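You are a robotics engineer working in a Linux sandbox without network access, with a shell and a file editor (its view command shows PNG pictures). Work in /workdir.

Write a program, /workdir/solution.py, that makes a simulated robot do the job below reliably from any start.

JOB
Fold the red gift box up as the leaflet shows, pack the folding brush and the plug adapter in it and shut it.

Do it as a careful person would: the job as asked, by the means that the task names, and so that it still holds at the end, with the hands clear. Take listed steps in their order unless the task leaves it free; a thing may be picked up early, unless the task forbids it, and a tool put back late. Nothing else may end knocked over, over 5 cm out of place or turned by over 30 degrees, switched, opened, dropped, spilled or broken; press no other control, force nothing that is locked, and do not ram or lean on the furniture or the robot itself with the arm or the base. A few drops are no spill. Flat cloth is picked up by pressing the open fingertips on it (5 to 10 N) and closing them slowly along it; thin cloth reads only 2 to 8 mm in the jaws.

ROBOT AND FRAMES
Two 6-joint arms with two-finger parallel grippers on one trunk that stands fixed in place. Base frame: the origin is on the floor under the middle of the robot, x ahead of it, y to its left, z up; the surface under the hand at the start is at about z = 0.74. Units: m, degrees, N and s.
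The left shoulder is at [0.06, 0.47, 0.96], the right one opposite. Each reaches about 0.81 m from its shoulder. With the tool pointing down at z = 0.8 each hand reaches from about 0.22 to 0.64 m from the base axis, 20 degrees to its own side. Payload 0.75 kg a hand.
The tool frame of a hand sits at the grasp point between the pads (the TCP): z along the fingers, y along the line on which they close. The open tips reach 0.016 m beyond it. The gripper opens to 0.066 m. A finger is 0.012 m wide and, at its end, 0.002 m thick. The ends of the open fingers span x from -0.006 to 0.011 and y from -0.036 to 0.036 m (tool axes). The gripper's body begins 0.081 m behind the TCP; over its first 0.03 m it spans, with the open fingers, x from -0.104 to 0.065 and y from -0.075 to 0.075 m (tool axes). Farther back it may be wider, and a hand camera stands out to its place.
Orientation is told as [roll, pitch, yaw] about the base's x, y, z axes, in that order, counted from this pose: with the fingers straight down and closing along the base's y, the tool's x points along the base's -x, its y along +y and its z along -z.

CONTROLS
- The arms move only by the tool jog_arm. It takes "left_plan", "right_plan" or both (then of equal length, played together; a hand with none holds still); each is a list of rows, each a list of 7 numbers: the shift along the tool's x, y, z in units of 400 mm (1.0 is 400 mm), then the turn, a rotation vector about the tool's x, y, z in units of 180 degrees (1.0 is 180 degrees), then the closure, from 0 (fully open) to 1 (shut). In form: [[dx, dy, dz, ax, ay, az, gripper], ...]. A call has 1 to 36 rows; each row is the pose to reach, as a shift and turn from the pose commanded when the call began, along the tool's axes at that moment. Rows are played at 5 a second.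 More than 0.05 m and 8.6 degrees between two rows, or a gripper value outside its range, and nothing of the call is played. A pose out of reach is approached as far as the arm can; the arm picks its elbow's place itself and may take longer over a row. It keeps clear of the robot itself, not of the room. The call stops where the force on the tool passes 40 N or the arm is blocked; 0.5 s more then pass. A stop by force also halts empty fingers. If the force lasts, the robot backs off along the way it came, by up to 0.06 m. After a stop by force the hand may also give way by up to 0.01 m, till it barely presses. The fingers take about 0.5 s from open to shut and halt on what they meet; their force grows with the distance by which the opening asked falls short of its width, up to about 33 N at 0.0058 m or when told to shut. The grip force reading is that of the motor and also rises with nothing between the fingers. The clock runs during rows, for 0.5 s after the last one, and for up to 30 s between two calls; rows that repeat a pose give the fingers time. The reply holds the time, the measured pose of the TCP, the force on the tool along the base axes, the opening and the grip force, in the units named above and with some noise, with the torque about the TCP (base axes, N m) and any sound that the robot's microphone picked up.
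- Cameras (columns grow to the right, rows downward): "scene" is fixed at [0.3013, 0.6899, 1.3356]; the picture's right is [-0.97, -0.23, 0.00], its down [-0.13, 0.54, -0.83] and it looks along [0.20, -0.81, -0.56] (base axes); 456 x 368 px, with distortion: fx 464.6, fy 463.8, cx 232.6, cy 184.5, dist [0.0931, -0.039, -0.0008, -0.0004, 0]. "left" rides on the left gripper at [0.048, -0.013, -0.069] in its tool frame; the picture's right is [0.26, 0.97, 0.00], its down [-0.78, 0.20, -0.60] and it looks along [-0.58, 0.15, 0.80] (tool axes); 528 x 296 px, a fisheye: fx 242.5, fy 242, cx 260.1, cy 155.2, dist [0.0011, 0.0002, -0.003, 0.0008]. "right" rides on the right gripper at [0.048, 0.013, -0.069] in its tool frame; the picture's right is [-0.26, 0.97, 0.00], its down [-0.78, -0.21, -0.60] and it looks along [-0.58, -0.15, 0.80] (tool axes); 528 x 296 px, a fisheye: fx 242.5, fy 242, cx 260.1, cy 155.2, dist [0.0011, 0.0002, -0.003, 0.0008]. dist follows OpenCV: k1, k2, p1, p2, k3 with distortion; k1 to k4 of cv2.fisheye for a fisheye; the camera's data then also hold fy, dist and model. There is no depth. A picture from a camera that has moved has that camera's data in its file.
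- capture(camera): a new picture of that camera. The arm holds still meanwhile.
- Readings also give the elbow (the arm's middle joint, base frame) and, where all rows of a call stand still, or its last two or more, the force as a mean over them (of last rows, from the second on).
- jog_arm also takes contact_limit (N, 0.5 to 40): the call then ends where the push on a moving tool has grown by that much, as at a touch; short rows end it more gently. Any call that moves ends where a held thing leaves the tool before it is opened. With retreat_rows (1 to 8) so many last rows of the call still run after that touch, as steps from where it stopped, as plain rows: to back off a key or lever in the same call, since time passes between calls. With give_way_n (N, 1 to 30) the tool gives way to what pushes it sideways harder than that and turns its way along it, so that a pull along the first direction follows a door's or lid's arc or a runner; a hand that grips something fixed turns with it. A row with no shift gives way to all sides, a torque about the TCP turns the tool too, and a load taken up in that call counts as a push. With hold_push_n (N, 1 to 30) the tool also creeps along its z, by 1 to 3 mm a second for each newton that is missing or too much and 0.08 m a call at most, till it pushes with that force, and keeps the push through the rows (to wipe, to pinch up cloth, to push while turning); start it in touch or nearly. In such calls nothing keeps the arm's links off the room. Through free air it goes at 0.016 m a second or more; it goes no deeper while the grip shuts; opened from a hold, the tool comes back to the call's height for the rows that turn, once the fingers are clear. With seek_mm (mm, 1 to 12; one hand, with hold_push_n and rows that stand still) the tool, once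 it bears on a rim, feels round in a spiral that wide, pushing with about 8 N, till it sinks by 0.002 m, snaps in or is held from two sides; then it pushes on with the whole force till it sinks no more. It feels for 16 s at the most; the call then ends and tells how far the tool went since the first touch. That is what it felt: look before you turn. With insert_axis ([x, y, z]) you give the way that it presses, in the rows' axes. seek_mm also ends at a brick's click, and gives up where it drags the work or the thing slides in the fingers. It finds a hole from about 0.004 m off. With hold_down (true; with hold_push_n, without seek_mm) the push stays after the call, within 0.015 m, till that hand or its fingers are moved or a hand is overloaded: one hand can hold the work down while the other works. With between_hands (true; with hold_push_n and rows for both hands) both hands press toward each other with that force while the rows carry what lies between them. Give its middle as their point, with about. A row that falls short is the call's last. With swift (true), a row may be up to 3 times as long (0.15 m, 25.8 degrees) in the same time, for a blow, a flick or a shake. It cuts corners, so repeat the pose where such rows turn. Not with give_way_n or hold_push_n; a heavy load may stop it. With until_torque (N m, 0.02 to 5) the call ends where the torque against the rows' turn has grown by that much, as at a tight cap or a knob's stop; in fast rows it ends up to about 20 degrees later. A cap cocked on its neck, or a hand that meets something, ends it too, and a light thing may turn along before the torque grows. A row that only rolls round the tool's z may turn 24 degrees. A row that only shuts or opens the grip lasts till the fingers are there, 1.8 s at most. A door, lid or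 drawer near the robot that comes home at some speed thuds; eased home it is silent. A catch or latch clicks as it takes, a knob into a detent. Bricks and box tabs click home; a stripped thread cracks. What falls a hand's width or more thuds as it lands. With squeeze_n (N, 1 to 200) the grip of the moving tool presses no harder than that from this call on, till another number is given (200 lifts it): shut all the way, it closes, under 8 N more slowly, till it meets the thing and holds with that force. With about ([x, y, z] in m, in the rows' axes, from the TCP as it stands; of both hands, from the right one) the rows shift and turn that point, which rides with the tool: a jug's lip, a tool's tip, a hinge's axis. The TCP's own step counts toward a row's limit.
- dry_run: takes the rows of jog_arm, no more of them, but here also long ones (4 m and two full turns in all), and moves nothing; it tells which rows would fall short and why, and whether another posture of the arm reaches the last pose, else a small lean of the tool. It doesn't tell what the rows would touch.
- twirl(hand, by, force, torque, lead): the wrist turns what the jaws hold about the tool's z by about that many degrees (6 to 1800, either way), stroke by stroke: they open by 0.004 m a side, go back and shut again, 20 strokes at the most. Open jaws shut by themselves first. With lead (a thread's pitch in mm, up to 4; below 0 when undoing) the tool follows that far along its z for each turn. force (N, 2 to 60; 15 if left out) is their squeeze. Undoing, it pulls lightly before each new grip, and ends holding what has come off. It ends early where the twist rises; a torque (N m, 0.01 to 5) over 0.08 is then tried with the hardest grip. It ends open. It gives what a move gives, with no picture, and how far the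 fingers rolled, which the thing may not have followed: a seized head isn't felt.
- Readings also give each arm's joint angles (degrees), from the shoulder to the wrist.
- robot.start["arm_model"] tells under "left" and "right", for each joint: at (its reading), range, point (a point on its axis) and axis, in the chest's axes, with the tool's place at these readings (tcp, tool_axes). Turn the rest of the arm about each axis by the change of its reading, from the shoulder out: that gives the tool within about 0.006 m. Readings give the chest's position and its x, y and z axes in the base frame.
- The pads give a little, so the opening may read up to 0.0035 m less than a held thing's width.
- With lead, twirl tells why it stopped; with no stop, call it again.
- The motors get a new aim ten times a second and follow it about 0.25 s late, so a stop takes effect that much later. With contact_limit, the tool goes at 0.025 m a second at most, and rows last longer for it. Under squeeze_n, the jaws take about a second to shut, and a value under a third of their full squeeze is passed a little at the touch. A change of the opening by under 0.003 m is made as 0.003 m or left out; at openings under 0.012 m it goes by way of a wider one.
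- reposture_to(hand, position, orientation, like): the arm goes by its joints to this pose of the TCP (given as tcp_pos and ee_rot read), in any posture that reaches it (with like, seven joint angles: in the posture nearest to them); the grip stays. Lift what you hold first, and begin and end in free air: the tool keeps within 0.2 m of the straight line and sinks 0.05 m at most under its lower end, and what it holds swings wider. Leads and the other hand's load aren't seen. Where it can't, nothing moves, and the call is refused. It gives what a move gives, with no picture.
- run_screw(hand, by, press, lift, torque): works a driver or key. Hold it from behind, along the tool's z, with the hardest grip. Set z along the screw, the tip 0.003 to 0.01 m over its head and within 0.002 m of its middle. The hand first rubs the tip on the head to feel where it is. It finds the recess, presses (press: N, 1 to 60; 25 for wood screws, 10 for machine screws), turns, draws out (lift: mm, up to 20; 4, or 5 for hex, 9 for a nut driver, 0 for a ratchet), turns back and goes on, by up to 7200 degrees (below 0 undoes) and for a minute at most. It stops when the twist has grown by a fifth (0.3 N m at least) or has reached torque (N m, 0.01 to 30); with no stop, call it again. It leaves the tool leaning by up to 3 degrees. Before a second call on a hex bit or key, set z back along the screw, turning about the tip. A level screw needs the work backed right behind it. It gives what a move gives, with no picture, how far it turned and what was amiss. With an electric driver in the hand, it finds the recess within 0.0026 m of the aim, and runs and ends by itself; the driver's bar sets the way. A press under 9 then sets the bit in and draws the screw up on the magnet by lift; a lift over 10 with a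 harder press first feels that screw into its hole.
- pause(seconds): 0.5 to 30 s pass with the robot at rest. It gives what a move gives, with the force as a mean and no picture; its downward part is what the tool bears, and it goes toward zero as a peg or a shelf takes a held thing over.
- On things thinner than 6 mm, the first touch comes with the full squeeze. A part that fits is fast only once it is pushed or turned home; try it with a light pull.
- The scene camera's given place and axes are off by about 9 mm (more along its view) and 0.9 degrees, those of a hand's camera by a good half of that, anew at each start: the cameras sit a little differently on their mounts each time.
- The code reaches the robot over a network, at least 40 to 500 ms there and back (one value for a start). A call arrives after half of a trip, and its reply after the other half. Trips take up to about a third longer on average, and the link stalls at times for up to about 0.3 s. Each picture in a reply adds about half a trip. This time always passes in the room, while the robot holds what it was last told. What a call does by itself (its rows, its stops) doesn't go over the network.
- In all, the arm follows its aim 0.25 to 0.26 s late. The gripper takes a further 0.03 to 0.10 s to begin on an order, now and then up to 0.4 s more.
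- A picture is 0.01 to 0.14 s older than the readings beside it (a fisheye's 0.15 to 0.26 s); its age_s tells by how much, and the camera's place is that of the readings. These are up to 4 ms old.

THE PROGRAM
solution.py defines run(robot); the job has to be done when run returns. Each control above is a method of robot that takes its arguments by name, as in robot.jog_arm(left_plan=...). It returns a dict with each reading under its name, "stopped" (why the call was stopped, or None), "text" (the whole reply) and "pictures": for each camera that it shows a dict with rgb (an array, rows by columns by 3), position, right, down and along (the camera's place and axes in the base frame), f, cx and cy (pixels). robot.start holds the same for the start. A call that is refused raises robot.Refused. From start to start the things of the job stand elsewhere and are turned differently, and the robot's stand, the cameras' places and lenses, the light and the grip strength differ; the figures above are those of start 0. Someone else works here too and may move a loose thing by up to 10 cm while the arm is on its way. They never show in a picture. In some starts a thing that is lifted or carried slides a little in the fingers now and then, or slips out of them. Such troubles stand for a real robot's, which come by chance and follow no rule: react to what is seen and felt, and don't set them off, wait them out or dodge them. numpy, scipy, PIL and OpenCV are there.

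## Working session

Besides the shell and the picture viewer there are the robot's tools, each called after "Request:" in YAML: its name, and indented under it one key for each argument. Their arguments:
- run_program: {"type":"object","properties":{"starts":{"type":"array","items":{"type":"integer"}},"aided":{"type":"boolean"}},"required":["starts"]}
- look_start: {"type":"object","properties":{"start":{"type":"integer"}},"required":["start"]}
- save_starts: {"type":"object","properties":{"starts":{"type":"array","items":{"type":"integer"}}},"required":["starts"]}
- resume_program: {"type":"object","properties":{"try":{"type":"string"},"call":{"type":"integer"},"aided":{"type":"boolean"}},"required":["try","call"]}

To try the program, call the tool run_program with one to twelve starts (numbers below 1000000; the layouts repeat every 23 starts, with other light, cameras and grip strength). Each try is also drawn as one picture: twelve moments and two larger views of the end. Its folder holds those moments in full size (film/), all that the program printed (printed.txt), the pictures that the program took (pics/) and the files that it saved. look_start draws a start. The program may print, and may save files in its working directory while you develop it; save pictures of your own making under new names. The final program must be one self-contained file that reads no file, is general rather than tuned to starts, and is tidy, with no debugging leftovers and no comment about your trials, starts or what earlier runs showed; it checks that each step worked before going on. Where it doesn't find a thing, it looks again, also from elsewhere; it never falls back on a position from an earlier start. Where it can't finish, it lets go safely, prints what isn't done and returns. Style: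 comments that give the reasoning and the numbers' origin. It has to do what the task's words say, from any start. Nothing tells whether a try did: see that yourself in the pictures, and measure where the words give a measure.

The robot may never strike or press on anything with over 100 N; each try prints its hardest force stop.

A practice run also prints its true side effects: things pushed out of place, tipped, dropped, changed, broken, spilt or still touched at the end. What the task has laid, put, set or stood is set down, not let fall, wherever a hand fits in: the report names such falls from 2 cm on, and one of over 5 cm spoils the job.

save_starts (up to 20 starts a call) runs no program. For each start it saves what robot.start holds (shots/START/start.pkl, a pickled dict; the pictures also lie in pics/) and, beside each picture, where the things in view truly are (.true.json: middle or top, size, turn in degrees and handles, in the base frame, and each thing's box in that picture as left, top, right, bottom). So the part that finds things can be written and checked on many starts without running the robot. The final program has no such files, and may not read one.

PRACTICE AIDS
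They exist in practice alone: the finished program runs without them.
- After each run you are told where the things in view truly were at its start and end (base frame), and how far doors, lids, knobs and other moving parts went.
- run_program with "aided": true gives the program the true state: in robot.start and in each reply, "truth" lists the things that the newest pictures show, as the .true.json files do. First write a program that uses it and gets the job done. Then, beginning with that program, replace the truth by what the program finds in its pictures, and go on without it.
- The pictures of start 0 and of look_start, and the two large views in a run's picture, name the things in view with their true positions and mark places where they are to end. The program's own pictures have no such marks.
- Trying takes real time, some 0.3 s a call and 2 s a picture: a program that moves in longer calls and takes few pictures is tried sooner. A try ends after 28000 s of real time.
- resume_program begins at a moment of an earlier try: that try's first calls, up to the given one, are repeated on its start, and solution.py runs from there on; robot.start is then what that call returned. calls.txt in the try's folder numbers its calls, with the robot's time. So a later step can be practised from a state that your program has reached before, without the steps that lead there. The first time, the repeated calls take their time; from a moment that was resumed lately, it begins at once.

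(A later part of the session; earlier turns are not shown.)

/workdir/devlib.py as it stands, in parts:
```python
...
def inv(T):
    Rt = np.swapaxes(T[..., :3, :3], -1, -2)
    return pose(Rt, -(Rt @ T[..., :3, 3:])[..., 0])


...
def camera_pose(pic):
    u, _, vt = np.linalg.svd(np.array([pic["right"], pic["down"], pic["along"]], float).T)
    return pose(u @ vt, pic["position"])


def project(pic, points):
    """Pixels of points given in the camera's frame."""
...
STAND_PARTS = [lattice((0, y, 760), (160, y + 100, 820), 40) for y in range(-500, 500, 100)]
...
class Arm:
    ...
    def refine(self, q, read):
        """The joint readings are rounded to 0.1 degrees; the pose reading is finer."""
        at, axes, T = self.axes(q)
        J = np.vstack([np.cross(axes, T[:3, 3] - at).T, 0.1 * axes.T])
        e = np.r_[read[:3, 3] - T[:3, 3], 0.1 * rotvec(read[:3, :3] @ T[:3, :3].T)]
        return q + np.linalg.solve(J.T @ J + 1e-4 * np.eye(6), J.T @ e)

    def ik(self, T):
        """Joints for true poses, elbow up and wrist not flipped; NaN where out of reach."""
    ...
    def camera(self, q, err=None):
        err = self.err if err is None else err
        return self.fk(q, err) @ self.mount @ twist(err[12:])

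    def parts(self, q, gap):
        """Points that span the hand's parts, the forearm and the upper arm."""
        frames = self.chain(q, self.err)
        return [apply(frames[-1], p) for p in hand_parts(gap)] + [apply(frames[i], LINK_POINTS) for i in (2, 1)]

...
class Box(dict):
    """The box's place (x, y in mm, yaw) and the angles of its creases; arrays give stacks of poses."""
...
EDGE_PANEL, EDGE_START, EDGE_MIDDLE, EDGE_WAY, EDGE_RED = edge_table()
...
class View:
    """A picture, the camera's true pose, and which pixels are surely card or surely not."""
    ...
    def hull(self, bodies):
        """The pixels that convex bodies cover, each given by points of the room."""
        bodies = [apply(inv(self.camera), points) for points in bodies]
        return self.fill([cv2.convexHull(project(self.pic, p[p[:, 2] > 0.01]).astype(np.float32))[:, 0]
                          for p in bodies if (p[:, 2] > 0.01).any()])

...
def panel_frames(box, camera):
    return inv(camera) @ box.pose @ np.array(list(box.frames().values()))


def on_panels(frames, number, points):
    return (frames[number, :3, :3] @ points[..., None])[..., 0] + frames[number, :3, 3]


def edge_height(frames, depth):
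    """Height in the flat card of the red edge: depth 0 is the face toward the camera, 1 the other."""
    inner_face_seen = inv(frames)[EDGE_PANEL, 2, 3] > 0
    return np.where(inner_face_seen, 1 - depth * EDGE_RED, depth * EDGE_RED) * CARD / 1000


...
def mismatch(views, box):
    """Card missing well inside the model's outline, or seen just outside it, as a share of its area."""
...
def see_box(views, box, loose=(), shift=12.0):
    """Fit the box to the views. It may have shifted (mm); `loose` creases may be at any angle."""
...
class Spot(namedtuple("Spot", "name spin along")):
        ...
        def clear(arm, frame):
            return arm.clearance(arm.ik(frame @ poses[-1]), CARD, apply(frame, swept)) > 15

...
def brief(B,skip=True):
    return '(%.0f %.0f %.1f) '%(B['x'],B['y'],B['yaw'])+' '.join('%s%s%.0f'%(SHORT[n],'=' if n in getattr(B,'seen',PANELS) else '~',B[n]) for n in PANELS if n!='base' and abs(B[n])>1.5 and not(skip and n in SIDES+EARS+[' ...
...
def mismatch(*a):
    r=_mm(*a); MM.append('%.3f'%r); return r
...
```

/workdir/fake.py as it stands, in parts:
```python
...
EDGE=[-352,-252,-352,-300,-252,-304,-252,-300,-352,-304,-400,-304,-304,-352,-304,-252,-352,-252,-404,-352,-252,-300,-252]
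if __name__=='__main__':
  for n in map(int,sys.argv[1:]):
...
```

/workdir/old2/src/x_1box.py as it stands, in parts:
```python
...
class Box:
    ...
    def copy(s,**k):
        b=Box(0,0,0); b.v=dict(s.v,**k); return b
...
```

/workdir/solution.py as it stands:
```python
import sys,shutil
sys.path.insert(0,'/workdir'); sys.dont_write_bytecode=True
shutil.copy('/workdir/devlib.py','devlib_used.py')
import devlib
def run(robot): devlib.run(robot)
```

Request:
run_program:
  starts: [253012,299014,460021]
  aided: true

```text
start 253012: the program ran to its end; ended at 1797 s after 869 calls; force stops 0; side effects: none; picture: runs/124_start253012/film.png
truly, at the start (base frame, m): red gift box middle [0.303, -0.046, 0.741], turned 10.0 degrees; folding brush middle [0.555, 0.018, 0.75], turned -65.0 degrees; red gift box inside top [0.303, -0.045, 0.743], turned 10.0 degrees; plug adapter middle [0.511, -0.109, 0.751], turned 166.0 degrees; red gift box right lid wing middle [0.377, 0.158, 0.741], turned to 0.0 degrees (shut 90.0, open 0.0); red gift box lid middle [0.271, 0.136, 0.741], turned to -0.0 degrees (shut 90.0, open 0.0); red gift box back wall middle [0.287, 0.048, 0.741], turned to -0.0 degrees (shut 90.0, open 0.0); red gift box lid flap middle [0.257, 0.22, 0.741], turned to -0.0 degrees (shut 90.0, open 0.0); red gift box right back ear middle [0.406, 0.065, 0.741], turned to 0.0 degrees (shut 90.0, open 0.0); short finger middle [0.465, 0.245, 0.76], turned -90.0 degrees; red gift box front wall middle [0.319, -0.14, 0.741], turned to -0.0 degrees (shut 90.0, open 0.0); red gift box wall top middle [0.325, -0.172, 0.741], turned to -0.0 degrees (shut 90.0, open 0.0); red gift box inner wall middle [0.33, -0.203, 0.741],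 turned to -0.0 degrees (shut 90.0, open 0.0); red gift box left lid wing middle [0.164, 0.121, 0.741], turned to 0.0 degrees (shut 90.0, open 0.0); long finger middle [0.465, 0.295, 0.766], turned -90.0 degrees; long finger middle [0.515, 0.245, 0.766], turned -90.0 degrees
truly, at the end (base frame, m): red gift box right back ear middle [0.338, 0.141, 0.77], turned to 89.5 degrees (shut 90.0, open 0.0); red gift box left lid wing middle [0.376, -0.016, 0.778], turned to 88.2 degrees (shut 90.0, open 0.0); red gift box right lid wing middle [0.401, 0.158, 0.778], turned to 88.2 degrees (shut 90.0, open 0.0); red gift box left side middle [0.379, -0.02, 0.77], turned to 89.9 degrees (shut 90.0, open 0.0); red gift box left back ear middle [0.321, 0.018, 0.77], turned to 89.5 degrees (shut 90.0, open 0.0); red gift box lid middle [0.385, 0.071, 0.799], turned to 91.8 degrees (shut 90.0, open 0.0); red gift box right side middle [0.406, 0.161, 0.77], turned to 89.6 degrees (shut 90.0, open 0.0); red gift box back wall middle [0.325, 0.08, 0.77], turned to 87.7 degrees (shut 90.0, open 0.0); red gift box wall top middle [0.455, 0.061, 0.799], turned to 81.8 degrees (shut 90.0, open 0.0); red gift box lid flap middle [0.447, 0.062, 0.775], turned to 87.9 degrees (shut 90.0, open 0.0); short finger middle [0.465, 0.245, 0.76], turned -90.0 degrees; red gift box inner wall middle [0.451, 0.062, 0.771], turned to 97.5 degrees (shut 90.0, open 0.0); red gift box front wall middle [0.459, 0.061, 0.77], turned to 89.6 degrees (shut 90.0, open 0.0); long finger middle [0.465, 0.295, 0.766], turned -90.0 degrees; long finger middle [0.515, 0.245, 0.766], turned -90.0 degrees; short finger middle [0.515, 0.295, 0.76], turned -90.0 degrees
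truly, parts that move: red gift box right lid wing turns from 90 (shut) to 0 (open) degrees: 0 at the start, 0 to 125.9 on the way, 88.2 at the end; red gift box lid turns from 90 (shut) to 0 (open) degrees: -0 at the start, -1.5 to 91.8 on the way, 91.8 at the end; red gift box back wall turns from 90 (shut) to 0 (open) degrees: -0 at the start, -1.1 to 90.4 on the way, 87.7 at the end; red gift box lid flap turns from 90 (shut) to 0 (open) degrees: -0 at the start, -4.3 to 111.2 on the way, 87.9 at the end; red gift box right back ear turns from 90 (shut) to 0 (open) degrees: 0 at the start, -20.2 to 149.3 on the way, 89.5 at the end; red gift box front wall turns from 90 (shut) to 0 (open) degrees: -0 at the start, -0.8 to 90.6 on the way, 89.6 at the end; red gift box wall top turns from 90 (shut) to 0 (open) degrees: -0 at the start, -0.1 to 98.3 on the way, 81.8 at the end; red gift box inner wall turns from 90 (shut) to 0 (open) degrees: -0 at the start, -0 to 109.6 on the way, 97.5 at the end

start 299014: the program ran to its end; ended at 1819 s after 1082 calls; force stops 0; side effects: none; picture: runs/124_start299014/film.png
truly, at the start (base frame, m): red gift box middle [0.338, -0.085, 0.741], turned -4.0 degrees; folding brush middle [0.579, -0.014, 0.75], turned -112.0 degrees; red gift box inside top [0.338, -0.084, 0.743], turned -4.0 degrees; plug adapter middle [0.652, -0.219, 0.751], turned 24.0 degrees; red gift box back wall middle [0.345, 0.01, 0.741], turned to -0.0 degrees (shut 90.0, open 0.0); red gift box lid middle [0.352, 0.099, 0.741], turned to -0.0 degrees (shut 90.0, open 0.0); red gift box right back ear middle [0.464, -0.002, 0.741], turned to 0.0 degrees (shut 90.0, open 0.0); red gift box left back ear middle [0.225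, 0.016, 0.741], turned to 0.0 degrees (shut 90.0, open 0.0); red gift box right lid wing middle [0.46, 0.094, 0.741], turned to 0.0 degrees (shut 90.0, open 0.0); red gift box left lid wing middle [0.244, 0.111, 0.741], turned to 0.0 degrees (shut 90.0, open 0.0); red gift box lid flap middle [0.358, 0.185, 0.741], turned to -0.0 degrees (shut 90.0, open 0.0); red gift box right side middle [0.458, -0.094, 0.741], turned to -0.0 degrees (shut 90.0, open 0.0); red gift box left side middle [0.218, -0.076, 0.741], turned to -0.0 degrees (shut 90.0, open 0.0); red gift box right front ear middle [0.451, -0.187, 0.741], turned to -0.0 degrees (shut 90.0, open 0.0); red gift box front wall middle [0.331, -0.18, 0.741], turned to -0.0 degrees (shut 90.0, open 0.0); red gift box inner wall middle [0.326, -0.243, 0.741], turned to -0.0 degrees (shut 90.0, open 0.0)
truly, at the end (base frame, m): red gift box middle [0.381, 0.066, 0.741], turned 79.0 degrees; folding brush middle [0.341, 0.076, 0.753], turned -101.0 degrees; red gift box inside top [0.379, 0.066, 0.743], turned 79.0 degrees; plug adapter middle [0.394, 0.04, 0.754], turned -11.0 degrees; red gift box lid flap middle [0.222, 0.096, 0.909], turned to 54.2 degrees (shut 90.0, open 0.0); red gift box right lid wing middle [0.277, 0.18, 0.847], turned to 72.9 degrees (shut 90.0, open 0.0); red gift box left lid wing middle [0.242, -0.004, 0.847], turned to 70.6 degrees (shut 90.0, open 0.0); red gift box lid middle [0.244, 0.092, 0.834], turned to 13.9 degrees (shut 90.0, open 0.0); red gift box left back ear middle [0.306, 0.017, 0.77], turned to 86.9 degrees (shut 90.0, open 0.0); red gift box right back ear middle [0.328, 0.139, 0.77], turned to 86.3 degrees (shut 90.0, open 0.0); red gift box left side middle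 [0.364, -0.024, 0.77], turned to 89.6 degrees (shut 90.0, open 0.0); red gift box back wall middle [0.295, 0.082, 0.762], turned to 44.8 degrees (shut 90.0, open 0.0); red gift box right side middle [0.398, 0.156, 0.77], turned to 89.5 degrees (shut 90.0, open 0.0); red gift box wall top middle [0.443, 0.054, 0.799], turned to 81.6 degrees (shut 90.0, open 0.0); red gift box inner wall middle [0.44, 0.055, 0.771], turned to 97.6 degrees (shut 90.0, open 0.0); red gift box front wall middle [0.447, 0.054, 0.77], turned to 89.6 degrees (shut 90.0, open 0.0)
truly, parts that move: red gift box back wall turns from 90 (shut) to 0 (open) degrees: -0 at the start, -1.1 to 90.4 on the way, 44.8 at the end; red gift box lid turns from 90 (shut) to 0 (open) degrees: -0 at the start, -1.4 to 30.4 on the way, 13.9 at the end; red gift box right back ear turns from 90 (shut) to 0 (open) degrees: 0 at the start, -22 to 148.4 on the way, 86.3 at the end; red gift box left back ear turns from 90 (shut) to 0 (open) degrees: 0 at the start, -35.2 to 149.6 on the way, 86.9 at the end; red gift box right lid wing turns from 90 (shut) to 0 (open) degrees: 0 at the start, 0 to 126.1 on the way, 72.9 at the end; red gift box left lid wing turns from 90 (shut) to 0 (open) degrees: 0 at the start, 0 to 122.2 on the way, 70.6 at the end; red gift box lid flap turns from 90 (shut) to 0 (open) degrees: -0 at the start, -5.3 to 94.8 on the way, 54.2 at the end; red gift box right side turns from 90 (shut) to 0 (open) degrees: -0 at the start, -0 to 146 on the way, 89.5 at the end

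start 460021: the program ran to its end; ended at 1449 s after 837 calls; force stops 0; side effects: none; picture: runs/124_start460021/film.png
truly, at the start (base frame, m): red gift box middle [0.293, -0.144, 0.741], turned -26.0 degrees; folding brush middle [0.576, -0.116, 0.75], turned -120.0 degrees; red gift box inside top [0.294, -0.142, 0.743], turned -26.0 degrees; plug adapter middle [0.543, -0.233, 0.751], turned -168.0 degrees; red gift box right front ear middle [0.361, -0.279, 0.741], turned to -0.0 degrees (shut 90.0, open 0.0); red gift box lid middle [0.374, 0.023, 0.741], turned to -0.0 degrees (shut 90.0, open 0.0); red gift box back wall middle [0.335, -0.058, 0.741], turned to -0.0 degrees (shut 90.0, open 0.0); red gift box right side middle [0.402, -0.196, 0.741], turned to -0.0 degrees (shut 90.0, open 0.0); red gift box left lid wing middle [0.278, 0.073, 0.741], turned to 0.0 degrees (shut 90.0, open 0.0); red gift box lid flap middle [0.411, 0.1, 0.741], turned to -0.0 degrees (shut 90.0, open 0.0); red gift box right lid wing middle [0.473, -0.021, 0.741], turned to 0.0 degrees (shut 90.0, open 0.0); red gift box front wall middle [0.252, -0.229, 0.741], turned to -0.0 degrees (shut 90.0, open 0.0); red gift box left back ear middle [0.226, -0.008, 0.741], turned to 0.0 degrees (shut 90.0, open 0.0); red gift box wall top middle [0.238, -0.258, 0.741], turned to -0.0 degrees (shut 90.0, open 0.0); red gift box inner wall middle [0.225, -0.286, 0.741], turned to -0.0 degrees (shut 90.0, open 0.0); red gift box right back ear middle [0.442, -0.112, 0.741], turned to 0.0 degrees (shut 90.0, open 0.0)
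truly, at the end (base frame, m): red gift box left lid wing middle [0.367, -0.012, 0.777], turned to 88.2 degrees (shut 90.0, open 0.0); red gift box left side middle [0.37, -0.017, 0.77], turned to 89.8 degrees (shut 90.0, open 0.0); red gift box right lid wing middle [0.396, 0.161, 0.777], turned to 88.2 degrees (shut 90.0, open 0.0); red gift box left back ear middle [0.313, 0.023, 0.77], turned to 89.5 degrees (shut 90.0, open 0.0); red gift box lid middle [0.378, 0.075, 0.798], turned to 92.3 degrees (shut 90.0, open 0.0); red gift box back wall middle [0.319, 0.085, 0.77], turned to 87.8 degrees (shut 90.0, open 0.0); red gift box right side middle [0.4, 0.164, 0.77], turned to 89.8 degrees (shut 90.0, open 0.0); red gift box wall top middle [0.448, 0.063, 0.799], turned to 82.2 degrees (shut 90.0, open 0.0); red gift box inner wall middle [0.444, 0.064, 0.771], turned to 97.1 degrees (shut 90.0, open 0.0); short finger middle [0.465, 0.245, 0.76], turned -90.0 degrees; red gift box front wall middle [0.451, 0.063, 0.77], turned to 89.6 degrees (shut 90.0, open 0.0); long finger middle [0.465, 0.295, 0.766], turned -90.0 degrees; long finger middle [0.515, 0.245, 0.766], turned -90.0 degrees; short finger middle [0.515, 0.295, 0.76], turned -90.0 degrees; long finger middle [0.565, 0.245, 0.766], turned -90.0 degrees; short finger middle [0.565, 0.295, 0.76], turned -90.0 degrees
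truly, parts that move: red gift box right front ear turns from 90 (shut) to 0 (open) degrees: -0 at the start, -32.2 to 150.6 on the way, 89.6 at the end; red gift box lid turns from 90 (shut) to 0 (open) degrees: -0 at the start, -1.8 to 92.3 on the way, 92.3 at the end; red gift box back wall turns from 90 (shut) to 0 (open) degrees: -0 at the start, -1.6 to 90.4 on the way, 87.8 at the end; red gift box right side turns from 90 (shut) to 0 (open) degrees: -0 at the start, -0 to 149.8 on the way, 89.8 at the end; red gift box left lid wing turns from 90 (shut) to 0 (open) degrees: 0 at the start, 0 to 132.9 on the way, 88.2 at the end; red gift box lid flap turns from 90 (shut) to 0 (open) degrees: -0 at the start, -4.1 to 115.3 on the way, 87.5 at the end; red gift box right lid wing turns from 90 (shut) to 0 (open) degrees: 0 at the start, 0 to 125.1 on the way, 88.2 at the end; red gift box front wall turns from 90 (shut) to 0 (open) degrees: -0 at the start, -1.5 to 90.7 on the way, 89.6 at the end
```

```bash
cd /workdir && cp full.py solution.py; sed -n '/== 9/,$p' runs/124_start299014/dev.txt | cut -c1-220 | head -60; echo ------; sed -n '/== 9/,$p' runs/124_start253012/dev.txt | cut -c1-220
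```

```text
== 9 crease the lid
953 station L 1
957  glance r 0.000 -0.0 0.1 0.2 
960   grip r off -1,2,-1 tips 1.8,-49.1,48.4 1.9,-65.2,34.1 F -1,-3,3 gap 21.5 (323 -54 -20.0) back=42 flap=54 RW~73 LW=71
978 look 0.004 0.004 0.004 (327 -51 -20.0) back=45 lid=17 flap=55 RW=73 LW=72 | err 4 2 -0.1 
MARK s10 978 pics 212 wall 823 cpu 90 sim 1701
== 10 tuck the wings and the flap in
981  glance l 0.012 0.2 0.5 -0.0 
982      l off -1,-0,1 tips -80.6,3.7,15.5 -99.8,3.9,15.5 F 0,-1,3 gap 19.2 (323 -53 -20.0) back=46 lid=14 flap=54 RW~73 LW=71
983      l off -2,-1,-0 tips -87.3,3.5,14.6 -89.5,3.5,14.6 F 0,-0,4 gap 2.2 (321 -53 -20.2) back=46 lid=14 flap=54 RW~73 LW=71
983   grip l off -2,-1,-0 tips -87.3,3.5,14.6 -89.5,3.5,14.6 F 0,-0,4 gap 2.2 (321 -53 -20.2) back=46 lid=14 flap=54 RW~73 LW=71
984      l off 1,-1,0 tips -86.7,-4.6,15.1 -88.9,-4.6,15.1 F -5,4,2 gap 2.2 (381 66 79.4) back=45 lid=14 flap=54 RW~73 LW=71
985      l off -1,-1,1 tips -79.1,-5.7,16.3 -98.3,-5.8,16.3 F 8,9,2 gap 19.2 (381 66 79.4) back=45 lid=14 flap=54 RW~73 LW=71
986      l off 0,0,0 tips -78.4,-4.2,73.1 -97.6,-4.3,73.1 F -1,0,-4 gap 19.2 (381 66 79.4) back=45 lid=14 flap=54 RW~73 LW=71
992 look 0.008 0.008 (386 67 79.6) back=42 lid=17 flap=54 RW=73 LW=72 | err 5 1 0.2 
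992  shifted (386 67 79.6) back=42 lid=17 flap=54 RW=73 LW=72 | err 5 1 0.2 
992 station L None
996  glance l 1.000 0.0 0.0 0.0 
Starting the step over: the box is not where it was.
997      l off -1,0,1 tips 113.8,165.9,173.9 51.5,186.4,179.3 F 0,0,-4 gap 65.8 (381 66 79.4) back=45 lid=14 flap=54 RW=73 LW=71
1002 look 0.009 0.009 (385 67 79.6) back=42 lid=17 flap=54 RW=67 LW=72 | err 4 1 0.2 RW-5
1002 station L None
1006  glance l 1.000 0.0 0.0 0.0 
Starting the step over: the box is not where it was.
1007      l off -0,-1,-0 tips 113.5,171.2,168.3 51.2,191.9,172.7 F -0,0,-3 gap 65.8 (381 66 79.4) back=45 lid=14 flap=54 RW=73 LW=71
1012 look 0.008 0.008 (385 67 79.5) back=42 lid=17 flap=54 RW=67 LW=72 | err 4 1 0.1 RW-6
1012 station L None
1016  glance l 1.000 0.0 0.0 0.0 
Starting the step over: the box is not where it was.
1017      l off -0,-0,-0 tips 114.2,171.7,168.5 51.9,192.7,173.1 F -1,1,-3 gap 65.8 (381 66 79.4) back=45 lid=14 flap=54 RW=73 LW=71
1022 look 0.008 0.008 (385 67 79.6) back=42 lid=17 flap=54 RW=67 LW=72 | err 4 1 0.2 RW-6 lid+4
1022 station L None
1026  glance l 1.000 0.0 0.0 0.0 
Starting the step over: the box is not where it was.
1027      l off -0,1,-1 tips 113.8,172.6,167.4 51.6,193.5,172.1 F -0,1,-3 gap 65.8 (381 66 79.4) back=45 lid=14 flap=54 RW=73 LW=71
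1032 look 0.009 0.009 (386 67 79.5) back=42 lid=17 flap=54 RW=67 LW=72 | err 4 1 0.1 RW-6
1032 station L None
1036  glance l 1.000 0.0 0.0 0.0 
Starting the step over: the box is not where it was.
1037      l off 0,1,-1 tips 114.0,172.7,167.7 51.8,193.7,172.2 F -0,-0,-4 gap 65.8 (381 66 79.4) back=45 lid=14 flap=54 RW=73 LW=71
1042 look 0.009 0.009 (385 67 79.5) back=42 lid=17 flap=54 RW=67 LW=72 | err 4 1 0.1 RW-6
1042 station L None
1046  glance l 1.000 0.0 0.0 0.0 
Starting the step over: the box is not where it was.
1047      l off -1,-0,0 tips 113.2,171.8,168.7 51.0,192.7,173.2 F 0,0,-3 gap 65.8 (381 66 79.4) back=45 lid=14 flap=54 RW=73 LW=71
1052 look 0.008 0.008 (385 67 79.6) back=42 lid=17 flap=54 RW=66 LW=72 | err 4 1 0.1 RW-6
1052 station L None
1056  glance l 1.000 0.0 0.0 0.0 
Starting the step over: the box is not where it was.
1057      l off -0,-1,-1 tips 113.5,171.2,167.3 51.2,191.9,172.0 F 0,0,-3 gap 65.8 (381 66 79.4) back=45 lid=14 flap=54 RW=73 LW=71
1062 look 0.008 0.008 (385 67 79.5) back=42 lid=17 flap=54 RW=67 LW=72 | err 4 1 0.1 RW-6
1062 station L None
1066  glance l 1.000 0.0 0.0 0.0 
Starting the step over: the box is not where it was.
1067      l off -0,1,-0 tips 113.9,172.7,168.0 51.6,193.5,172.6 F 0,-0,-4 gap 65.8 (381 66 79.4) back=45 lid=14 flap=54 RW=73 LW=71
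1072 look 0.008 0.008 (386 67 79.6) back=42 lid=17 flap=54 RW=66 LW=72 | err 5 1 0.1 RW-7
1072 station L None
1076  glance l 1.000 0.0 0.0 0.0 
Starting the step over: the box is not where it was.
1077      l off 0,-1,-1 tips 114.0,171.8,166.8 51.7,192.5,171.1 F 1,-0,-3 gap 65.8 (381 66 79.4) back=45 lid=14 flap=54 RW=73 LW=71
------
== 9 crease the lid
761 station L 1
765  glance r 0.000 -0.6 1.7 0.4 
768   grip r off 0,1,-0 tips -6.6,-50.2,49.0 -6.6,-66.5,34.3 F -2,-2,3 gap 22.0 (298 -48 -7.2) back=42 flap=54 RW~73 LW=72
786 look 0.003 0.003 0.003 (291 -46 -7.3) back=42 lid=19 flap=50 RW=73 LW=72 | err -6 1 -0.2 lid+6 back-4 flap-4
MARK s10 786 pics 147 wall 776 cpu 52 sim 1625
== 10 tuck the wings and the flap in
789  glance r 0.000 0.6 0.2 0.4 
790      r off 0,-0,1 tips -5.8,-49.4,15.8 -5.8,-76.0,15.8 F 0,1,2 gap 26.6 (298 -47 -7.0) back=46 lid~13 flap=54 RW~73 LW=72
791      r off -0,-1,-1 tips -6.6,-58.2,14.3 -6.6,-66.8,14.3 F -1,-2,3 gap 8.6 (298 -49 -6.8) back=45 lid~13 flap=54 RW~73 LW=72
792      r off -0,-1,-1 tips -6.6,-58.1,14.3 -6.6,-66.7,14.3 F -0,-0,4 gap 8.6 (298 -49 -6.8) back=45 lid~13 flap=54 RW~73 LW=72
792   grip r off -0,-1,-1 tips -6.6,-58.1,14.3 -6.6,-66.7,14.3 F -0,-0,4 gap 8.6 (298 -49 -6.8) back=45 lid~13 flap=54 RW~73 LW=72
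793      r off 1,-1,-0 tips -2.4,-52.7,14.6 -2.5,-61.3,14.6 F -6,-11,1 gap 8.6 (367 37 56.9) back=45 lid=13 flap=54 RW~73 LW~72
794      r off -2,0,-6 tips -5.0,-43.2,9.0 -5.1,-69.8,8.9 F 12,-0,-2 gap 26.6 (368 37 57.0) back=45 lid=13 flap=54 RW~73 LW~72
795      r off 4,-0,6 tips 1.1,-43.9,79.4 1.1,-70.5,79.3 F -4,1,-2 gap 26.6 (368 37 57.0) back=45 lid=13 flap=54 RW~73 LW~72
801 look 0.002 0.002 (362 38 57.1) back=40 lid=19 flap=50 RW=73 LW=72 | err -6 2 0.1 lid+6 back-5 flap-4
801  shifted (362 38 57.1) back=40 lid=19 flap=50 RW=73 LW=72 | err -6 2 0.1 lid+6 back-5 flap-4
804  glance l 0.000 -1.3 -0.3 -0.1 
805      l off 1,0,2 tips 99.7,6.7,16.5 79.9,6.7,16.5 F 0,-1,2 gap 19.8 (368 37 56.9) back=45 lid~13 flap~54 RW=73 LW~72
806      l off 1,2,-0 tips 89.4,8.8,14.9 87.2,8.8,14.9 F 0,2,3 gap 2.2 (369 38 57.2) back=44 lid~13 flap~54 RW=73 LW~72
806   grip l off 1,2,-0 tips 89.4,8.8,14.9 87.2,8.8,14.9 F 0,2,3 gap 2.2 (369 38 57.2) back=44 lid~13 flap~54 RW=73 LW~72
807      l off -1,0,0 tips 92.7,9.7,15.0 90.5,9.7,15.0 F -1,-6,-3 gap 2.2 (394 67 80.0) back=44 lid~13 flap~54 RW=73 LW~72
808      l off -0,-0,1 tips 100.9,9.5,15.5 80.7,9.7,15.5 F 1,1,-1 gap 20.2 (394 67 80.0) back=44 lid~13 flap~54 RW=73 LW~72
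809      l off 0,0,0 tips 101.5,10.1,73.2 81.3,10.3,73.1 F -0,0,-4 gap 20.2 (394 67 79.9) back=44 lid=13 flap~54 RW=73 LW~72
813 look 0.002 0.002 (387 69 79.9) back=43 lid=14 flap=50 RW=65 LW=72 | err -6 1 0.0 flap-4 RW-9
813  shifted (387 69 79.9) back=43 lid=14 flap=50 RW=65 LW=72 | err -6 1 0.0 flap-4 RW-9
813 station L None
817  glance l 0.016 1.1 -0.4 0.3 
821      l off -0,-0,0 tips 107.9,154.0,146.2 45.5,173.5,155.0 F 4,4,0 gap 65.9 (394 67 79.9) back=50 lid=13 flap=54 RW=73 LW=72
821      r off 0,-1,0 tips -47.5,172.5,155.0 -109.2,152.3,146.2 F 7,0,-1 gap 65.5 (394 67 79.9) back=50 lid=13 flap=54 RW=73 LW=72
822      l off 1,-1,1 tips 109.4,88.0,164.9 47.1,101.9,181.2 F 3,6,-1 gap 65.9 (394 67 79.9) back=70 lid=17 flap=54 RW=73 LW=72
822      r off -0,-1,1 tips -47.4,101.2,181.3 -109.2,87.0,164.7 F -7,4,0 gap 65.5 (394 67 79.9) back=70 lid=17 flap=54 RW=73 LW=72
823      l off 0,-1,1 tips 109.1,44.7,159.6 46.8,52.9,179.5 F 3,6,0 gap 65.9 (394 67 79.9) back=83 lid=22 flap=54 RW=73 LW=72
823      r off 0,-0,1 tips -46.5,52.6,179.9 -108.3,44.2,159.8 F -7,4,-0 gap 65.5 (394 67 79.9) back=83 lid=22 flap=54 RW=73 LW=72
824      l off 3,-2,-0 tips 87.7,33.1,131.5 49.3,51.3,178.1 F 1,-2,2 gap 63.0 (394 68 80.0) back=82 lid=24 flap=54 RW=94 LW=95
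824      r off -0,-3,0 tips -48.8,50.2,178.4 -86.4,31.5,132.0 F 1,-1,3 gap 62.6 (394 68 80.0) back=82 lid=24 flap=54 RW=94 LW=95
825      l off 2,-0,1 tips 86.6,5.7,113.0 48.7,9.3,163.3 F 2,7,1 gap 63.0 (394 68 80.0) back~82 lid=32 flap=54 RW=94 LW=95
825      r off -0,-1,1 tips -48.5,8.2,163.9 -86.5,4.6,113.8 F -5,4,2 gap 63.0 (394 68 80.0) back~82 lid=32 flap=54 RW=94 LW=95
826      l off 2,-2,-0 tips 86.9,-15.9,88.2 49.1,-27.6,137.3 F 1,6,2 gap 63.0 (394 68 79.9) back~82 lid=49 flap=54 RW=92 LW=93
826      r off 0,0,2 tips -48.4,-26.4,138.7 -86.1,-15.3,90.0 F -6,5,2 gap 62.6 (394 68 79.9) back~82 lid=49 flap=54 RW=92 LW=93
827      l off 3,-1,-0 tips 87.9,-22.8,73.4 50.0,-41.7,120.1 F 1,7,2 gap 63.0 (394 68 80.0) back~82 lid=57 flap=54 RW=91 LW=93
827      r off -0,-2,2 tips -48.6,-42.8,122.0 -86.2,-24.2,75.5 F -4,3,3 gap 62.6 (394 68 80.0) back~82 lid=57 flap=54 RW=91 LW=93
828      l off 1,-1,1 tips 90.6,-26.5,71.8 48.0,-46.8,113.6 F 2,7,2 gap 63.0 (393 68 80.1) back~82 lid=59 flap=55 RW=88 LW=88
828      r off -0,-4,2 tips -48.7,-49.8,114.6 -90.8,-29.4,73.1 F -6,4,3 gap 62.6 (393 68 80.1) back~82 lid=59 flap=55 RW=88 LW=88
829      l off -0,-0,1 tips 107.2,-37.1,95.4 47.8,-46.9,113.8 F 3,8,-0 gap 63.0 (392 68 79.7) back~82 lid=59 flap=55 RW=88 LW=88
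829      r off -0,-2,2 tips -48.1,-49.7,114.7 -107.2,-41.2,96.1 F -8,7,1 gap 62.6 (392 68 79.7) back~82 lid=59 flap=55 RW=88 LW=88
830      r off 0,-0,-0 tips -47.7,-57.4,135.4 -107.0,-49.5,117.0 F -9,6,-1 gap 62.6 (392 68 79.7) back~82 lid=59 flap=55 RW=88 LW=88
831      r off 1,-0,1 tips -47.1,-57.6,186.3 -106.3,-49.9,167.6 F 0,0,-4 gap 62.6 (392 68 79.6) back~82 lid=59 flap=55 RW=88 LW=88
832      r off 0,0,1 tips -67.7,140.0,143.7 -67.3,94.0,181.9 F 7,0,-1 gap 59.8 (392 68 79.6) back~82 lid=59 flap=55 RW=88 LW~88
834      r off 1,-0,-0 tips -36.0,85.2,77.7 -35.8,39.2,116.0 F -7,2,1 gap 59.8 (392 68 79.6) back=90 lid=59 flap=55 RW=88 LW=88
835  glance r 0.028 -2.8 2.0 -0.5  err -7 2 0.2 flap-5
836      r off 1,2,2 tips -33.4,76.6,49.7 -33.1,30.7,88.1 F -6,2,4 gap 59.8 (392 68 79.7) back=90 lid=59 flap=56 RW=88 LW=88
837      l off 1,-0,1 tips 109.5,-45.0,118.2 50.0,-54.3,136.8 F 4,10,-2 gap 63.0 (392 68 79.7) back=90 lid=59 flap=55 RW=88 LW=88
838      l off 2,-2,1 tips 110.2,-47.1,168.0 50.5,-55.9,186.3 F 0,-1,-3 gap 63.0 (393 68 79.8) back=90 lid=59 flap=55 RW=88 LW=88
839      l off -1,-0,-1 tips 19.6,-7.1,188.7 19.3,-66.3,167.1 F -5,-10,-1 gap 63.0 (393 69 79.9) back=90 lid=59 flap=55 RW=88 LW=88
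841      l off -0,1,-0 tips 19.9,-6.0,139.1 19.6,-65.2,117.5 F -0,-1,3 gap 63.0 (393 69 79.9) back=90 lid=59 flap=55 RW=88 LW=88
842      l off -1,-1,2 tips 19.6,-0.1,125.8 19.5,-59.6,105.2 F -3,-10,-2 gap 63.0 (393 69 79.9) back=90 lid=59 flap=65 RW=88 LW=88
843      l off 0,-0,3 tips 19.9,13.7,106.7 19.3,-48.8,96.1 F -3,-9,-1 gap 63.4 (393 69 80.4) back=90 lid=59 flap=89 RW=88 LW=88
844      l off 1,-2,2 tips 21.1,23.0,95.1 19.6,-40.4,92.1 F -3,-10,-1 gap 63.4 (392 70 81.3) back=90 lid=59 flap=105 RW=88 LW=88
845      l off 1,1,-0 tips 21.1,25.4,87.9 18.8,-38.1,83.8 F 4,4,5 gap 63.7 (392 70 81.3) back=90 lid=62 flap=111 RW=88 LW=88
846      l off 1,2,-2 tips 20.5,23.0,84.7 18.4,-39.7,75.9 F 3,5,3 gap 63.4 (392 70 81.4) back=90 lid=66 flap=111 RW=88 LW=88
847      l off -0,5,-2 tips 20.1,20.9,81.1 17.8,-42.4,70.7 F 3,6,5 gap 64.1 (392 70 81.3) back=90 lid=69 flap=110 RW=88 LW=88
848      r off 1,3,2 tips -32.6,77.5,45.7 -33.9,27.6,78.5 F -1,1,-2 gap 59.8 (392 70 81.3) back=90 lid=70 flap=109 RW=88 LW=88
849      l off -0,-0,-0 tips 19.1,4.6,118.1 17.1,-57.6,108.4 F 0,0,-4 gap 63.0 (392 70 81.7) back=90 lid=70 flap=101 RW=88 LW=88
850      l off 0,-1,-1 tips 38.1,-1.8,151.9 36.2,-64.0,142.2 F 0,-0,-4 gap 63.0 (392 70 81.7) back=90 lid=70 flap=100 RW=88 LW=88
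851      r off 2,2,0 tips -32.0,76.6,36.9 -33.5,24.0,65.2 F -5,1,4 gap 59.8 (393 70 81.7) back=90 lid=86 flap=93 RW~88 LW=88
852      r off -0,1,-2 tips -33.7,98.5,79.4 -35.1,45.8,107.7 F -0,-0,-3 gap 59.8 (393 70 81.6) back=90 lid=86 flap=93 RW=88 LW=88
858 look 0.003 0.003 0.003 (386 71 81.7) back=90 lid=86 flap=92 RW=90 LW=88 | err -6 1 -0.0 
MARK s11 858 pics 157 wall 845 cpu 57 sim 1770
== 11 press the lid flush
858 station L 150
862  glance l 0.001 -0.1 0.0 -0.1 
864      l off -0,0,0 tips -0.1,-34.8,61.7 -0.1,-34.8,61.7 F 0,2,3 gap 0.0 (392 70 81.6) back=88 lid=91 flap=88 RW=88 LW=88
865      l off 0,-0,-1 tips 11.9,-42.4,98.4 11.9,-42.4,98.4 F -0,-0,-4 gap 0.0 (392 70 81.8) back=88 lid=92 flap=88 RW=88 LW=88
869 look 0.002 0.002 0.002 (386 72 81.7) back=90 lid=89 flap=90 RW=90 LW=88 | err -7 1 -0.0 
MARK s12 869 pics 160 wall 855 cpu 58 sim 1796
```

```bash
cd /workdir && cat runs/123_start253012/pics/847_right.json; ls runs/124_start253012/*.pkl runs/123_start253012/film; sed -n '760,806p' runs/123_start253012/calls.txt | tr '\n' ';'; cat > off1.py <<'E'
import pickle,json,sys,glob
import devlib; from devlib import *
sys.modules['__main__'].DevBench=DevBench
def load(run,name,b,gap=66):
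    pic=json.load(open(f'runs/{run}/pics/{name}.json')); pic['rgb']=cv2.imread(f'runs/{run}/pics/{name}.png')[...,::-1]
    arm=b.arms[name.endswith('right')]; pic['arm']=arm
    T=camera_pose(pic)@inv(arm.mount); q=arm.ik(T)
    for _ in range(4): q=arm.refine(q,T)
    pic['q']=q; pic['gap']=gap
    return View(pic,arm.camera(q),STAND_PARTS+arm.parts(q,gap))
def draw(v,box):
    im=np.ascontiguousarray(v.pic['rgb'][...,::-1]).copy(); im=cv2.resize(im,None,fx=1.2,fy=1.2)
    fr=panel_frames(box,v.camera); P=on_panels(fr,EDGE_PANEL,np.c_[EDGE_START,edge_height(fr,0)]); uv=project(v.pic,P)
    o=cv2.resize(v.open,im.shape[1::-1])<.5; im[o]=im[o]*.6+np.array([90,0,0])
    for u in uv: cv2.circle(im,tuple((np.clip(u,-99,999)*1.2).round().astype(int).tolist()),1,(0,255,255),-1)
    return im
E
python - <<'E'
import os; os.chdir('/workdir')
from off1 import *
L=pickle.load(open('runs/124_start299014/log.pkl','rb'))
b=pickle.load(open(glob.glob('runs/124_start299014/ck_s10*')[0],'rb'))
e=[x for x in L if x['call']==996][0]
v=View(e['pic'],e['camera']); v.open=np.unpackbits(e['open'])[:v.open.size].reshape(v.open.shape).astype(float)
a=draw(v,Box(e['box']))
arm=b.arms[0]; q=e['pic']['q']
for k,p in enumerate(STAND_PARTS+arm.parts(q,64)): print(k,v.hull([p]).sum())
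L=pickle.load(open('runs/124_start253012/log.pkl','rb'))
e=[x for x in L if x['call']==817][0]
v=View(e['pic'],e['camera']); v.open=np.unpackbits(e['open'])[:v.open.size].reshape(v.open.shape).astype(float)
cv2.imwrite('t.png',np.hstack([a,draw(v,Box(e['box']))]))
E
grep -n "STAND" src/shape.py src/geo.py src/room.py
```

```text
{"position": [0.2518, -0.0086, 0.8789], "right": [-0.7468, 0.3684, -0.5538], "down": [-0.3148, 0.5376, 0.7822], "along": [0.5859, 0.7584, -0.2855], "f": 242.5, "cx": 260.1, "cy": 155.2, "fy": 242.0, "dist": [0.0011, 0.0002, -0.003, 0.0008], "model": "fisheye", "age_s": 0.217}runs/124_start253012/ck_s0_107.pkl
runs/124_start253012/ck_s10_786.pkl
runs/124_start253012/ck_s11_858.pkl
runs/124_start253012/ck_s12_869.pkl
runs/124_start253012/ck_s1_244.pkl
runs/124_start253012/ck_s2_292.pkl
runs/124_start253012/ck_s3_394.pkl
runs/124_start253012/ck_s4_426.pkl
runs/124_start253012/ck_s5_466.pkl
runs/124_start253012/ck_s6_466.pkl
runs/124_start253012/ck_s7_572.pkl
runs/124_start253012/ck_s8_655.pkl
runs/124_start253012/ck_s9_761.pkl
runs/124_start253012/log.pkl

runs/123_start253012/film:
00_0s.png
01_48s.png
02_99s.png
03_166s.png
04_271s.png
05_423s.png
06_690s.png
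07_859s.png
08_1059s.png
09_1315s.png
10_1616s.png
11_1921s.png
760 1603.1 s capture;761 1603.7 s capture;762 1606.2 s jog_arm;763 1607.3 s reposture_to;764 1609.2 s jog_arm;765 1609.6 s capture;766 1612.8 s jog_arm;767 1613.9 s reposture_to;768 1616.4 s jog_arm;769 1619.0 s jog_arm;770 1621.5 s jog_arm;771 1624.0 s jog_arm;772 1626.6 s jog_arm;773 1629.1 s jog_arm;774 1631.6 s jog_arm;775 1634.1 s jog_arm;776 1636.6 s jog_arm;777 1639.1 s jog_arm;778 1640.5 s jog_arm;779 1642.3 s jog_arm;780 1646.9 s jog_arm;781 1648.0 s reposture_to;782 1650.5 s jog_arm;783 1650.9 s capture;784 1654.0 s jog_arm;785 1655.3 s jog_arm;786 1657.1 s jog_arm;787 1660.9 s jog_arm;788 1662.0 s reposture_to;789 1664.0 s jog_arm;790 1666.1 s jog_arm;791 1668.2 s jog_arm;792 1670.3 s jog_arm;793 1672.5 s jog_arm;794 1674.6 s jog_arm;795 1676.7 s jog_arm;796 1678.4 s jog_arm;797 1681.1 s jog_arm;798 1682.6 s jog_arm;799 1685.4 s jog_arm;800 1687.1 s jog_arm;801 1689.2 s jog_arm;802 1690.3 s reposture_to;803 1695.5 s jog_arm;804 1696.6 s reposture_to;805 1697.0 s capture;806 1697.6 s capture;0 0
1 199
2 1354
3 4348
4 6674
5 4773
6 467
7 0
8 0
9 0
10 22511
11 32711
12 55440
13 0
14 0
15 96723
16 0
17 0
src/shape.py:11:STAND = 0.18, 0.845               # the robot keeps its hands out of x and z both below these
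src/shape.py:22:STAND_PARTS = [lattice((0, y, 760), (160, y + 100, 820), 40) for y in range(-500, 500, 100)]
```

View /workdir/t.png

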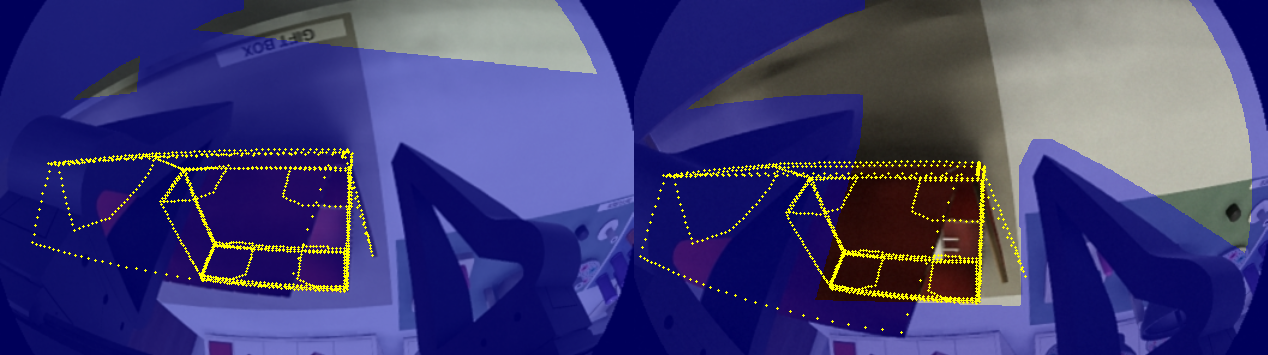

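```bash
cd /workdir && cat src/shape.py; cat src/geo.py | sed -n '1,135p'
```

```text
# ---------------------------------------------------------- the hand's shape
# In the tool frame, in mm, from the robot's data and its outline in the scene camera.
# The fingers are pyramids that end at z = 16. The blocks (lowest and highest corner) are
# the rail, the motor and the two camera brackets.

BLOCKS = np.array([[(-32, -76, -100), (30, 76, -71)], [(-40, -28, -230), (28, 28, -100)],
                   [(-115, -24, -135), (-40, 24, -95)], [(30, -24, -92), (62, 24, -70)]], float)
FINGERTIP = move(-3, 0, -16)      # from the middle of the fingers' ends to the TCP
STAND = 0.18, 0.845               # the robot keeps its hands out of x and z both below these


def lattice(low, high, step):
    """Points (m) on the edges of a block (mm)."""
    ticks = [np.linspace(a, b, int(np.ceil((b - a) / step)) + 1) for a, b in zip(low, high)]
    grid = np.stack(np.meshgrid(*ticks), -1).reshape(-1, 3)
    return grid[((grid == low) | (grid == high)).sum(1) >= 2] / 1000


BLOCK_POINTS = [lattice(*block, 20) for block in BLOCKS]
STAND_PARTS = [lattice((0, y, 760), (160, y + 100, 820), 40) for y in range(-500, 500, 100)]
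LINK_POINTS = lattice((-35, -35, 0), (35, 35, 300), 35)


def hand_parts(gap):
    """Points that span the two fingers and the blocks."""
    back = np.array([0, 22, 44, 66, 87.0])
    w = np.minimum(back, 66)
    finger = np.vstack([np.c_[3 - 0.05 * w + side * (6 + 0.33 * w), gap / 2 + outer * (2 + 0.38 * w), 16 - back]
                        for side in (1, -1) for outer in (0, 1)]) / 1000
    return [finger, finger * (1, -1, 1), *BLOCK_POINTS]


def hand_points(gap):
    return np.vstack(hand_parts(gap))


def block(a, b, c):
    """Distance from a block, given how far a point lies outside of it along each axis."""
    outside = np.sqrt(np.maximum(a, 0) ** 2 + np.maximum(b, 0) ** 2 + np.maximum(c, 0) ** 2)
    return outside + np.minimum(np.maximum(np.maximum(a, b), c), 0)


def hand_distance(T, gap, points):
    """Least distance (mm, below 0 inside) of the points from the hand, for each of its poses."""
    x, y, z = np.moveaxis(apply(inv(T), points).astype(np.float32) * 1000, -1, 0)
    w, y = np.clip(16 - z, 0, 66), np.abs(y)
    out = y - np.asarray(gap)[..., None] / 2
    d = block(0.95 * (np.abs(x - 3 + 0.05 * w) - 6 - 0.33 * w), np.maximum(-out, 0.93 * (out - 2 - 0.38 * w)),
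              np.maximum(z - 16, -71 - z))
    for (x0, _, z0), (x1, y1, z1) in BLOCKS:
        d = np.minimum(d, block(np.maximum(x0 - x, x - x1), y - y1, np.maximum(z0 - z, z - z1)))
    return d.min(-1, initial=999)
"""Fold the red gift box as its leaflet shows, pack the folding brush and the plug adapter, and shut it.

The flat blank first serves as a target to calibrate both arms and their cameras. From then on a
model of the box is fitted to the hands' pictures after every step: it tells where the box is
and how each crease stands, and so whether the step worked or has to be repeated.
"""
import re
from collections import namedtuple
from heapq import heappop, heappush
from itertools import islice, product

import cv2
import numpy as np
from scipy.optimize import least_squares
from scipy.spatial.transform import Rotation

# ---------------------------------------------------------------- geometry
# Poses are 4x4 matrices in metres; most helpers also take stacks of them.

X, Y, Z = np.eye(3)
TABLE = 0.74


def mm(*values):
    return np.array(values, float) / 1000


def unit(v):
    return np.asarray(v, float) / np.linalg.norm(v, axis=-1, keepdims=True)


def pose(R=np.eye(3), p=(0, 0, 0)):
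    R, p = np.asarray(R, float), np.asarray(p, float)
    T = np.zeros(np.broadcast_shapes(R.shape[:-2], p.shape[:-1]) + (4, 4))
    T[..., :3, :3], T[..., :3, 3], T[..., 3, 3] = R, p, 1
    return T


def rotation(v):
    return cv2.Rodrigues(np.asarray(v, float))[0]


def rotvec(R):
    return Rotation.from_matrix(R).as_rotvec()


def about(axis, radians):
    """Turn about coordinate axis 0, 1 or 2."""
    c, s = np.cos(radians), np.sin(radians)
    i, j = (axis + 1) % 3, (axis + 2) % 3
    T = np.zeros(np.shape(c) + (4, 4))
    T[..., axis, axis] = T[..., 3, 3] = 1
    T[..., i, i], T[..., j, j], T[..., j, i], T[..., i, j] = c, c, s, -s
    return T


def turn(axis, degrees):
    return about(axis, np.radians(degrees))


def move(*millimetres):
    return pose(p=np.stack(np.broadcast_arrays(*millimetres), -1) / 1000)


def twist(v):
    return pose(rotation(v[:3]), v[3:6])


def inv(T):
    Rt = np.swapaxes(T[..., :3, :3], -1, -2)
    return pose(Rt, -(Rt @ T[..., :3, 3:])[..., 0])


def apply(T, points):
    points = np.asarray(points, float)
    moved = points @ np.swapaxes(T[..., :3, :3], -1, -2)
    return moved + (T[..., None, :3, 3] if points.ndim > 1 else T[..., :3, 3])


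def between(A, B, t):
    R = A[:3, :3] @ rotation(t * rotvec(A[:3, :3].T @ B[:3, :3]))
    return pose(R, A[:3, 3] + t * (B[:3, 3] - A[:3, 3]))


def apart(A, B):
    """Distance (m) and angle (degrees) between two poses."""
    cos = (np.sum(A[:3, :3] * B[:3, :3]) - 1) / 2
    return np.linalg.norm(B[:3, 3] - A[:3, 3]), np.degrees(np.arccos(np.clip(cos, -1, 1)))


def polyline(poses, step, degrees):
    """The poses, with straight pieces filled in between them."""
    out = [poses[0]]
    for A, B in zip(poses, poses[1:]):
        d, a = apart(A, B)
        n = int(max(1, np.ceil(d / step), np.ceil(a / degrees)))
        out += [between(A, B, k / n) for k in range(1, n + 1)]
    return np.array(out)


def wrap(degrees):
    return (degrees + 180) % 360 - 180


def camera_pose(pic):
    u, _, vt = np.linalg.svd(np.array([pic["right"], pic["down"], pic["along"]], float).T)
    return pose(u @ vt, pic["position"])


def project(pic, points):
    """Pixels of points given in the camera's frame."""
    k = pic["dist"]
    x, y, z = np.moveaxis(np.asarray(points, float), -1, 0)
    if pic["model"] == "fisheye":
        r = np.hypot(x, y) + 1e-12
        t = np.minimum(np.arctan2(r, z), 1.7)
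        d = t * np.polyval([k[3], k[2], k[1], k[0], 1], t * t) / r
        u, v = x * d, y * d
    else:
        x, y = x / np.maximum(z, 1e-3), y / np.maximum(z, 1e-3)
        r2 = np.minimum(x * x + y * y, 1.5)
        d = np.polyval([k[4], k[1], k[0], 1], r2)
        u = x * d + 2 * k[2] * x * y + k[3] * (r2 + 2 * x * x)
        v = y * d + k[2] * (r2 + 2 * y * y) + 2 * k[3] * x * y
    return np.stack([pic["f"] * u + pic["cx"], pic["fy"] * v + pic["cy"]], -1)


def sample(image, uv):
    uv = uv.astype(np.float32)
    return cv2.remap(image, uv[..., 0], uv[..., 1], cv2.INTER_LINEAR, borderMode=cv2.BORDER_REPLICATE)


def steps(keys, count):
    """Rows of numbers, with `count` even steps from each to the next."""
    return np.vstack([np.linspace(a, b, count + 1)[1:] for a, b in zip(keys, keys[1:])])
```

```bash
cd /workdir && cat > t1.py <<'E'
from off1 import *
b=pickle.load(open(glob.glob('runs/124_start253012/ck_s10*')[0],'rb'))
R='123_start253012'; ims=[]
box=b.box.but(x=387,y=69,yaw=80)
def look(l,r,box,loose):
    vs=[load(R,f'{l}_left',b),load(R,f'{r}_right',b)]
    B=see_box(vs,box,loose); print('look',l,'%.3f'%mismatch(vs,B),brief(B)); ims.extend(draw(v,B) for v in vs); return B
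def glance(n,box,loose,shift,gap=60):
    vs=[load(R,n,b,gap)]; B=see_box(vs,box,loose,shift); print('glance',n,'%.3f'%mismatch(vs,B),brief(B)); ims.append(draw(vs[0],B)); return B
box=look(823,824,box,['lid','back','flap']); ims.clear()
box=glance('828_left',box,{},3.5,64)
box=box.but(back=90,lid=63,left_wing=90,right_wing=90); lo=['back','lid']+WINGS
box=glance('847_right',box,lo,7.2)
box=look(869,870,box.but(lid=84,flap=92),lo+['flap'])
box=glance('875_right',box,{},3.5); ims.pop()
box=look(896,897,box.but(back=90,lid=84,flap=92),['back','lid','flap'])
box=look(922,923,box.but(back=90,lid=84,flap=92),['back','lid','flap'])
box=look(947,948,box.but(back=90,lid=84,flap=92),['back','lid','flap'])
box=look(973,974,box.but(back=90,lid=84,flap=92),['back','lid','flap'])
cv2.imwrite('t.png',np.vstack([np.hstack(ims[i:i+2]) for i in range(0,6,2)]))
E
python t1.py
```

```text
look 823 0.017 (385 68 79.9) back=42 lid=14 flap=20 RW=73 LW=72
glance 828_left 0.016 (385 68 80.2) back=42 lid=14 flap=20 RW=73 LW=72
glance 847_right 0.036 (394 68 80.8) back=89 lid=69 flap=20 RW=90 LW=85
look 869 0.004 (395 65 84.4) back=84 lid=45 flap=59 RW=96 LW=85
glance 875_right 0.027 (390 67 84.6) back=84 lid=47 flap=59 RW=96 LW=85
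look 896 0.004 (381 75 89.4) back=89 lid=85 flap=18 RW=96 LW=85
look 922 0.018 (382 80 92.7) back=115 lid=23 flap=64 RW=96 LW=86
look 947 0.002 (386 85 94.8) back=86 lid=66 flap=25 RW=96 LW=86
look 973 0.001 (390 93 96.7) back=86 lid=66 flap=24 RW=96 LW=86
```

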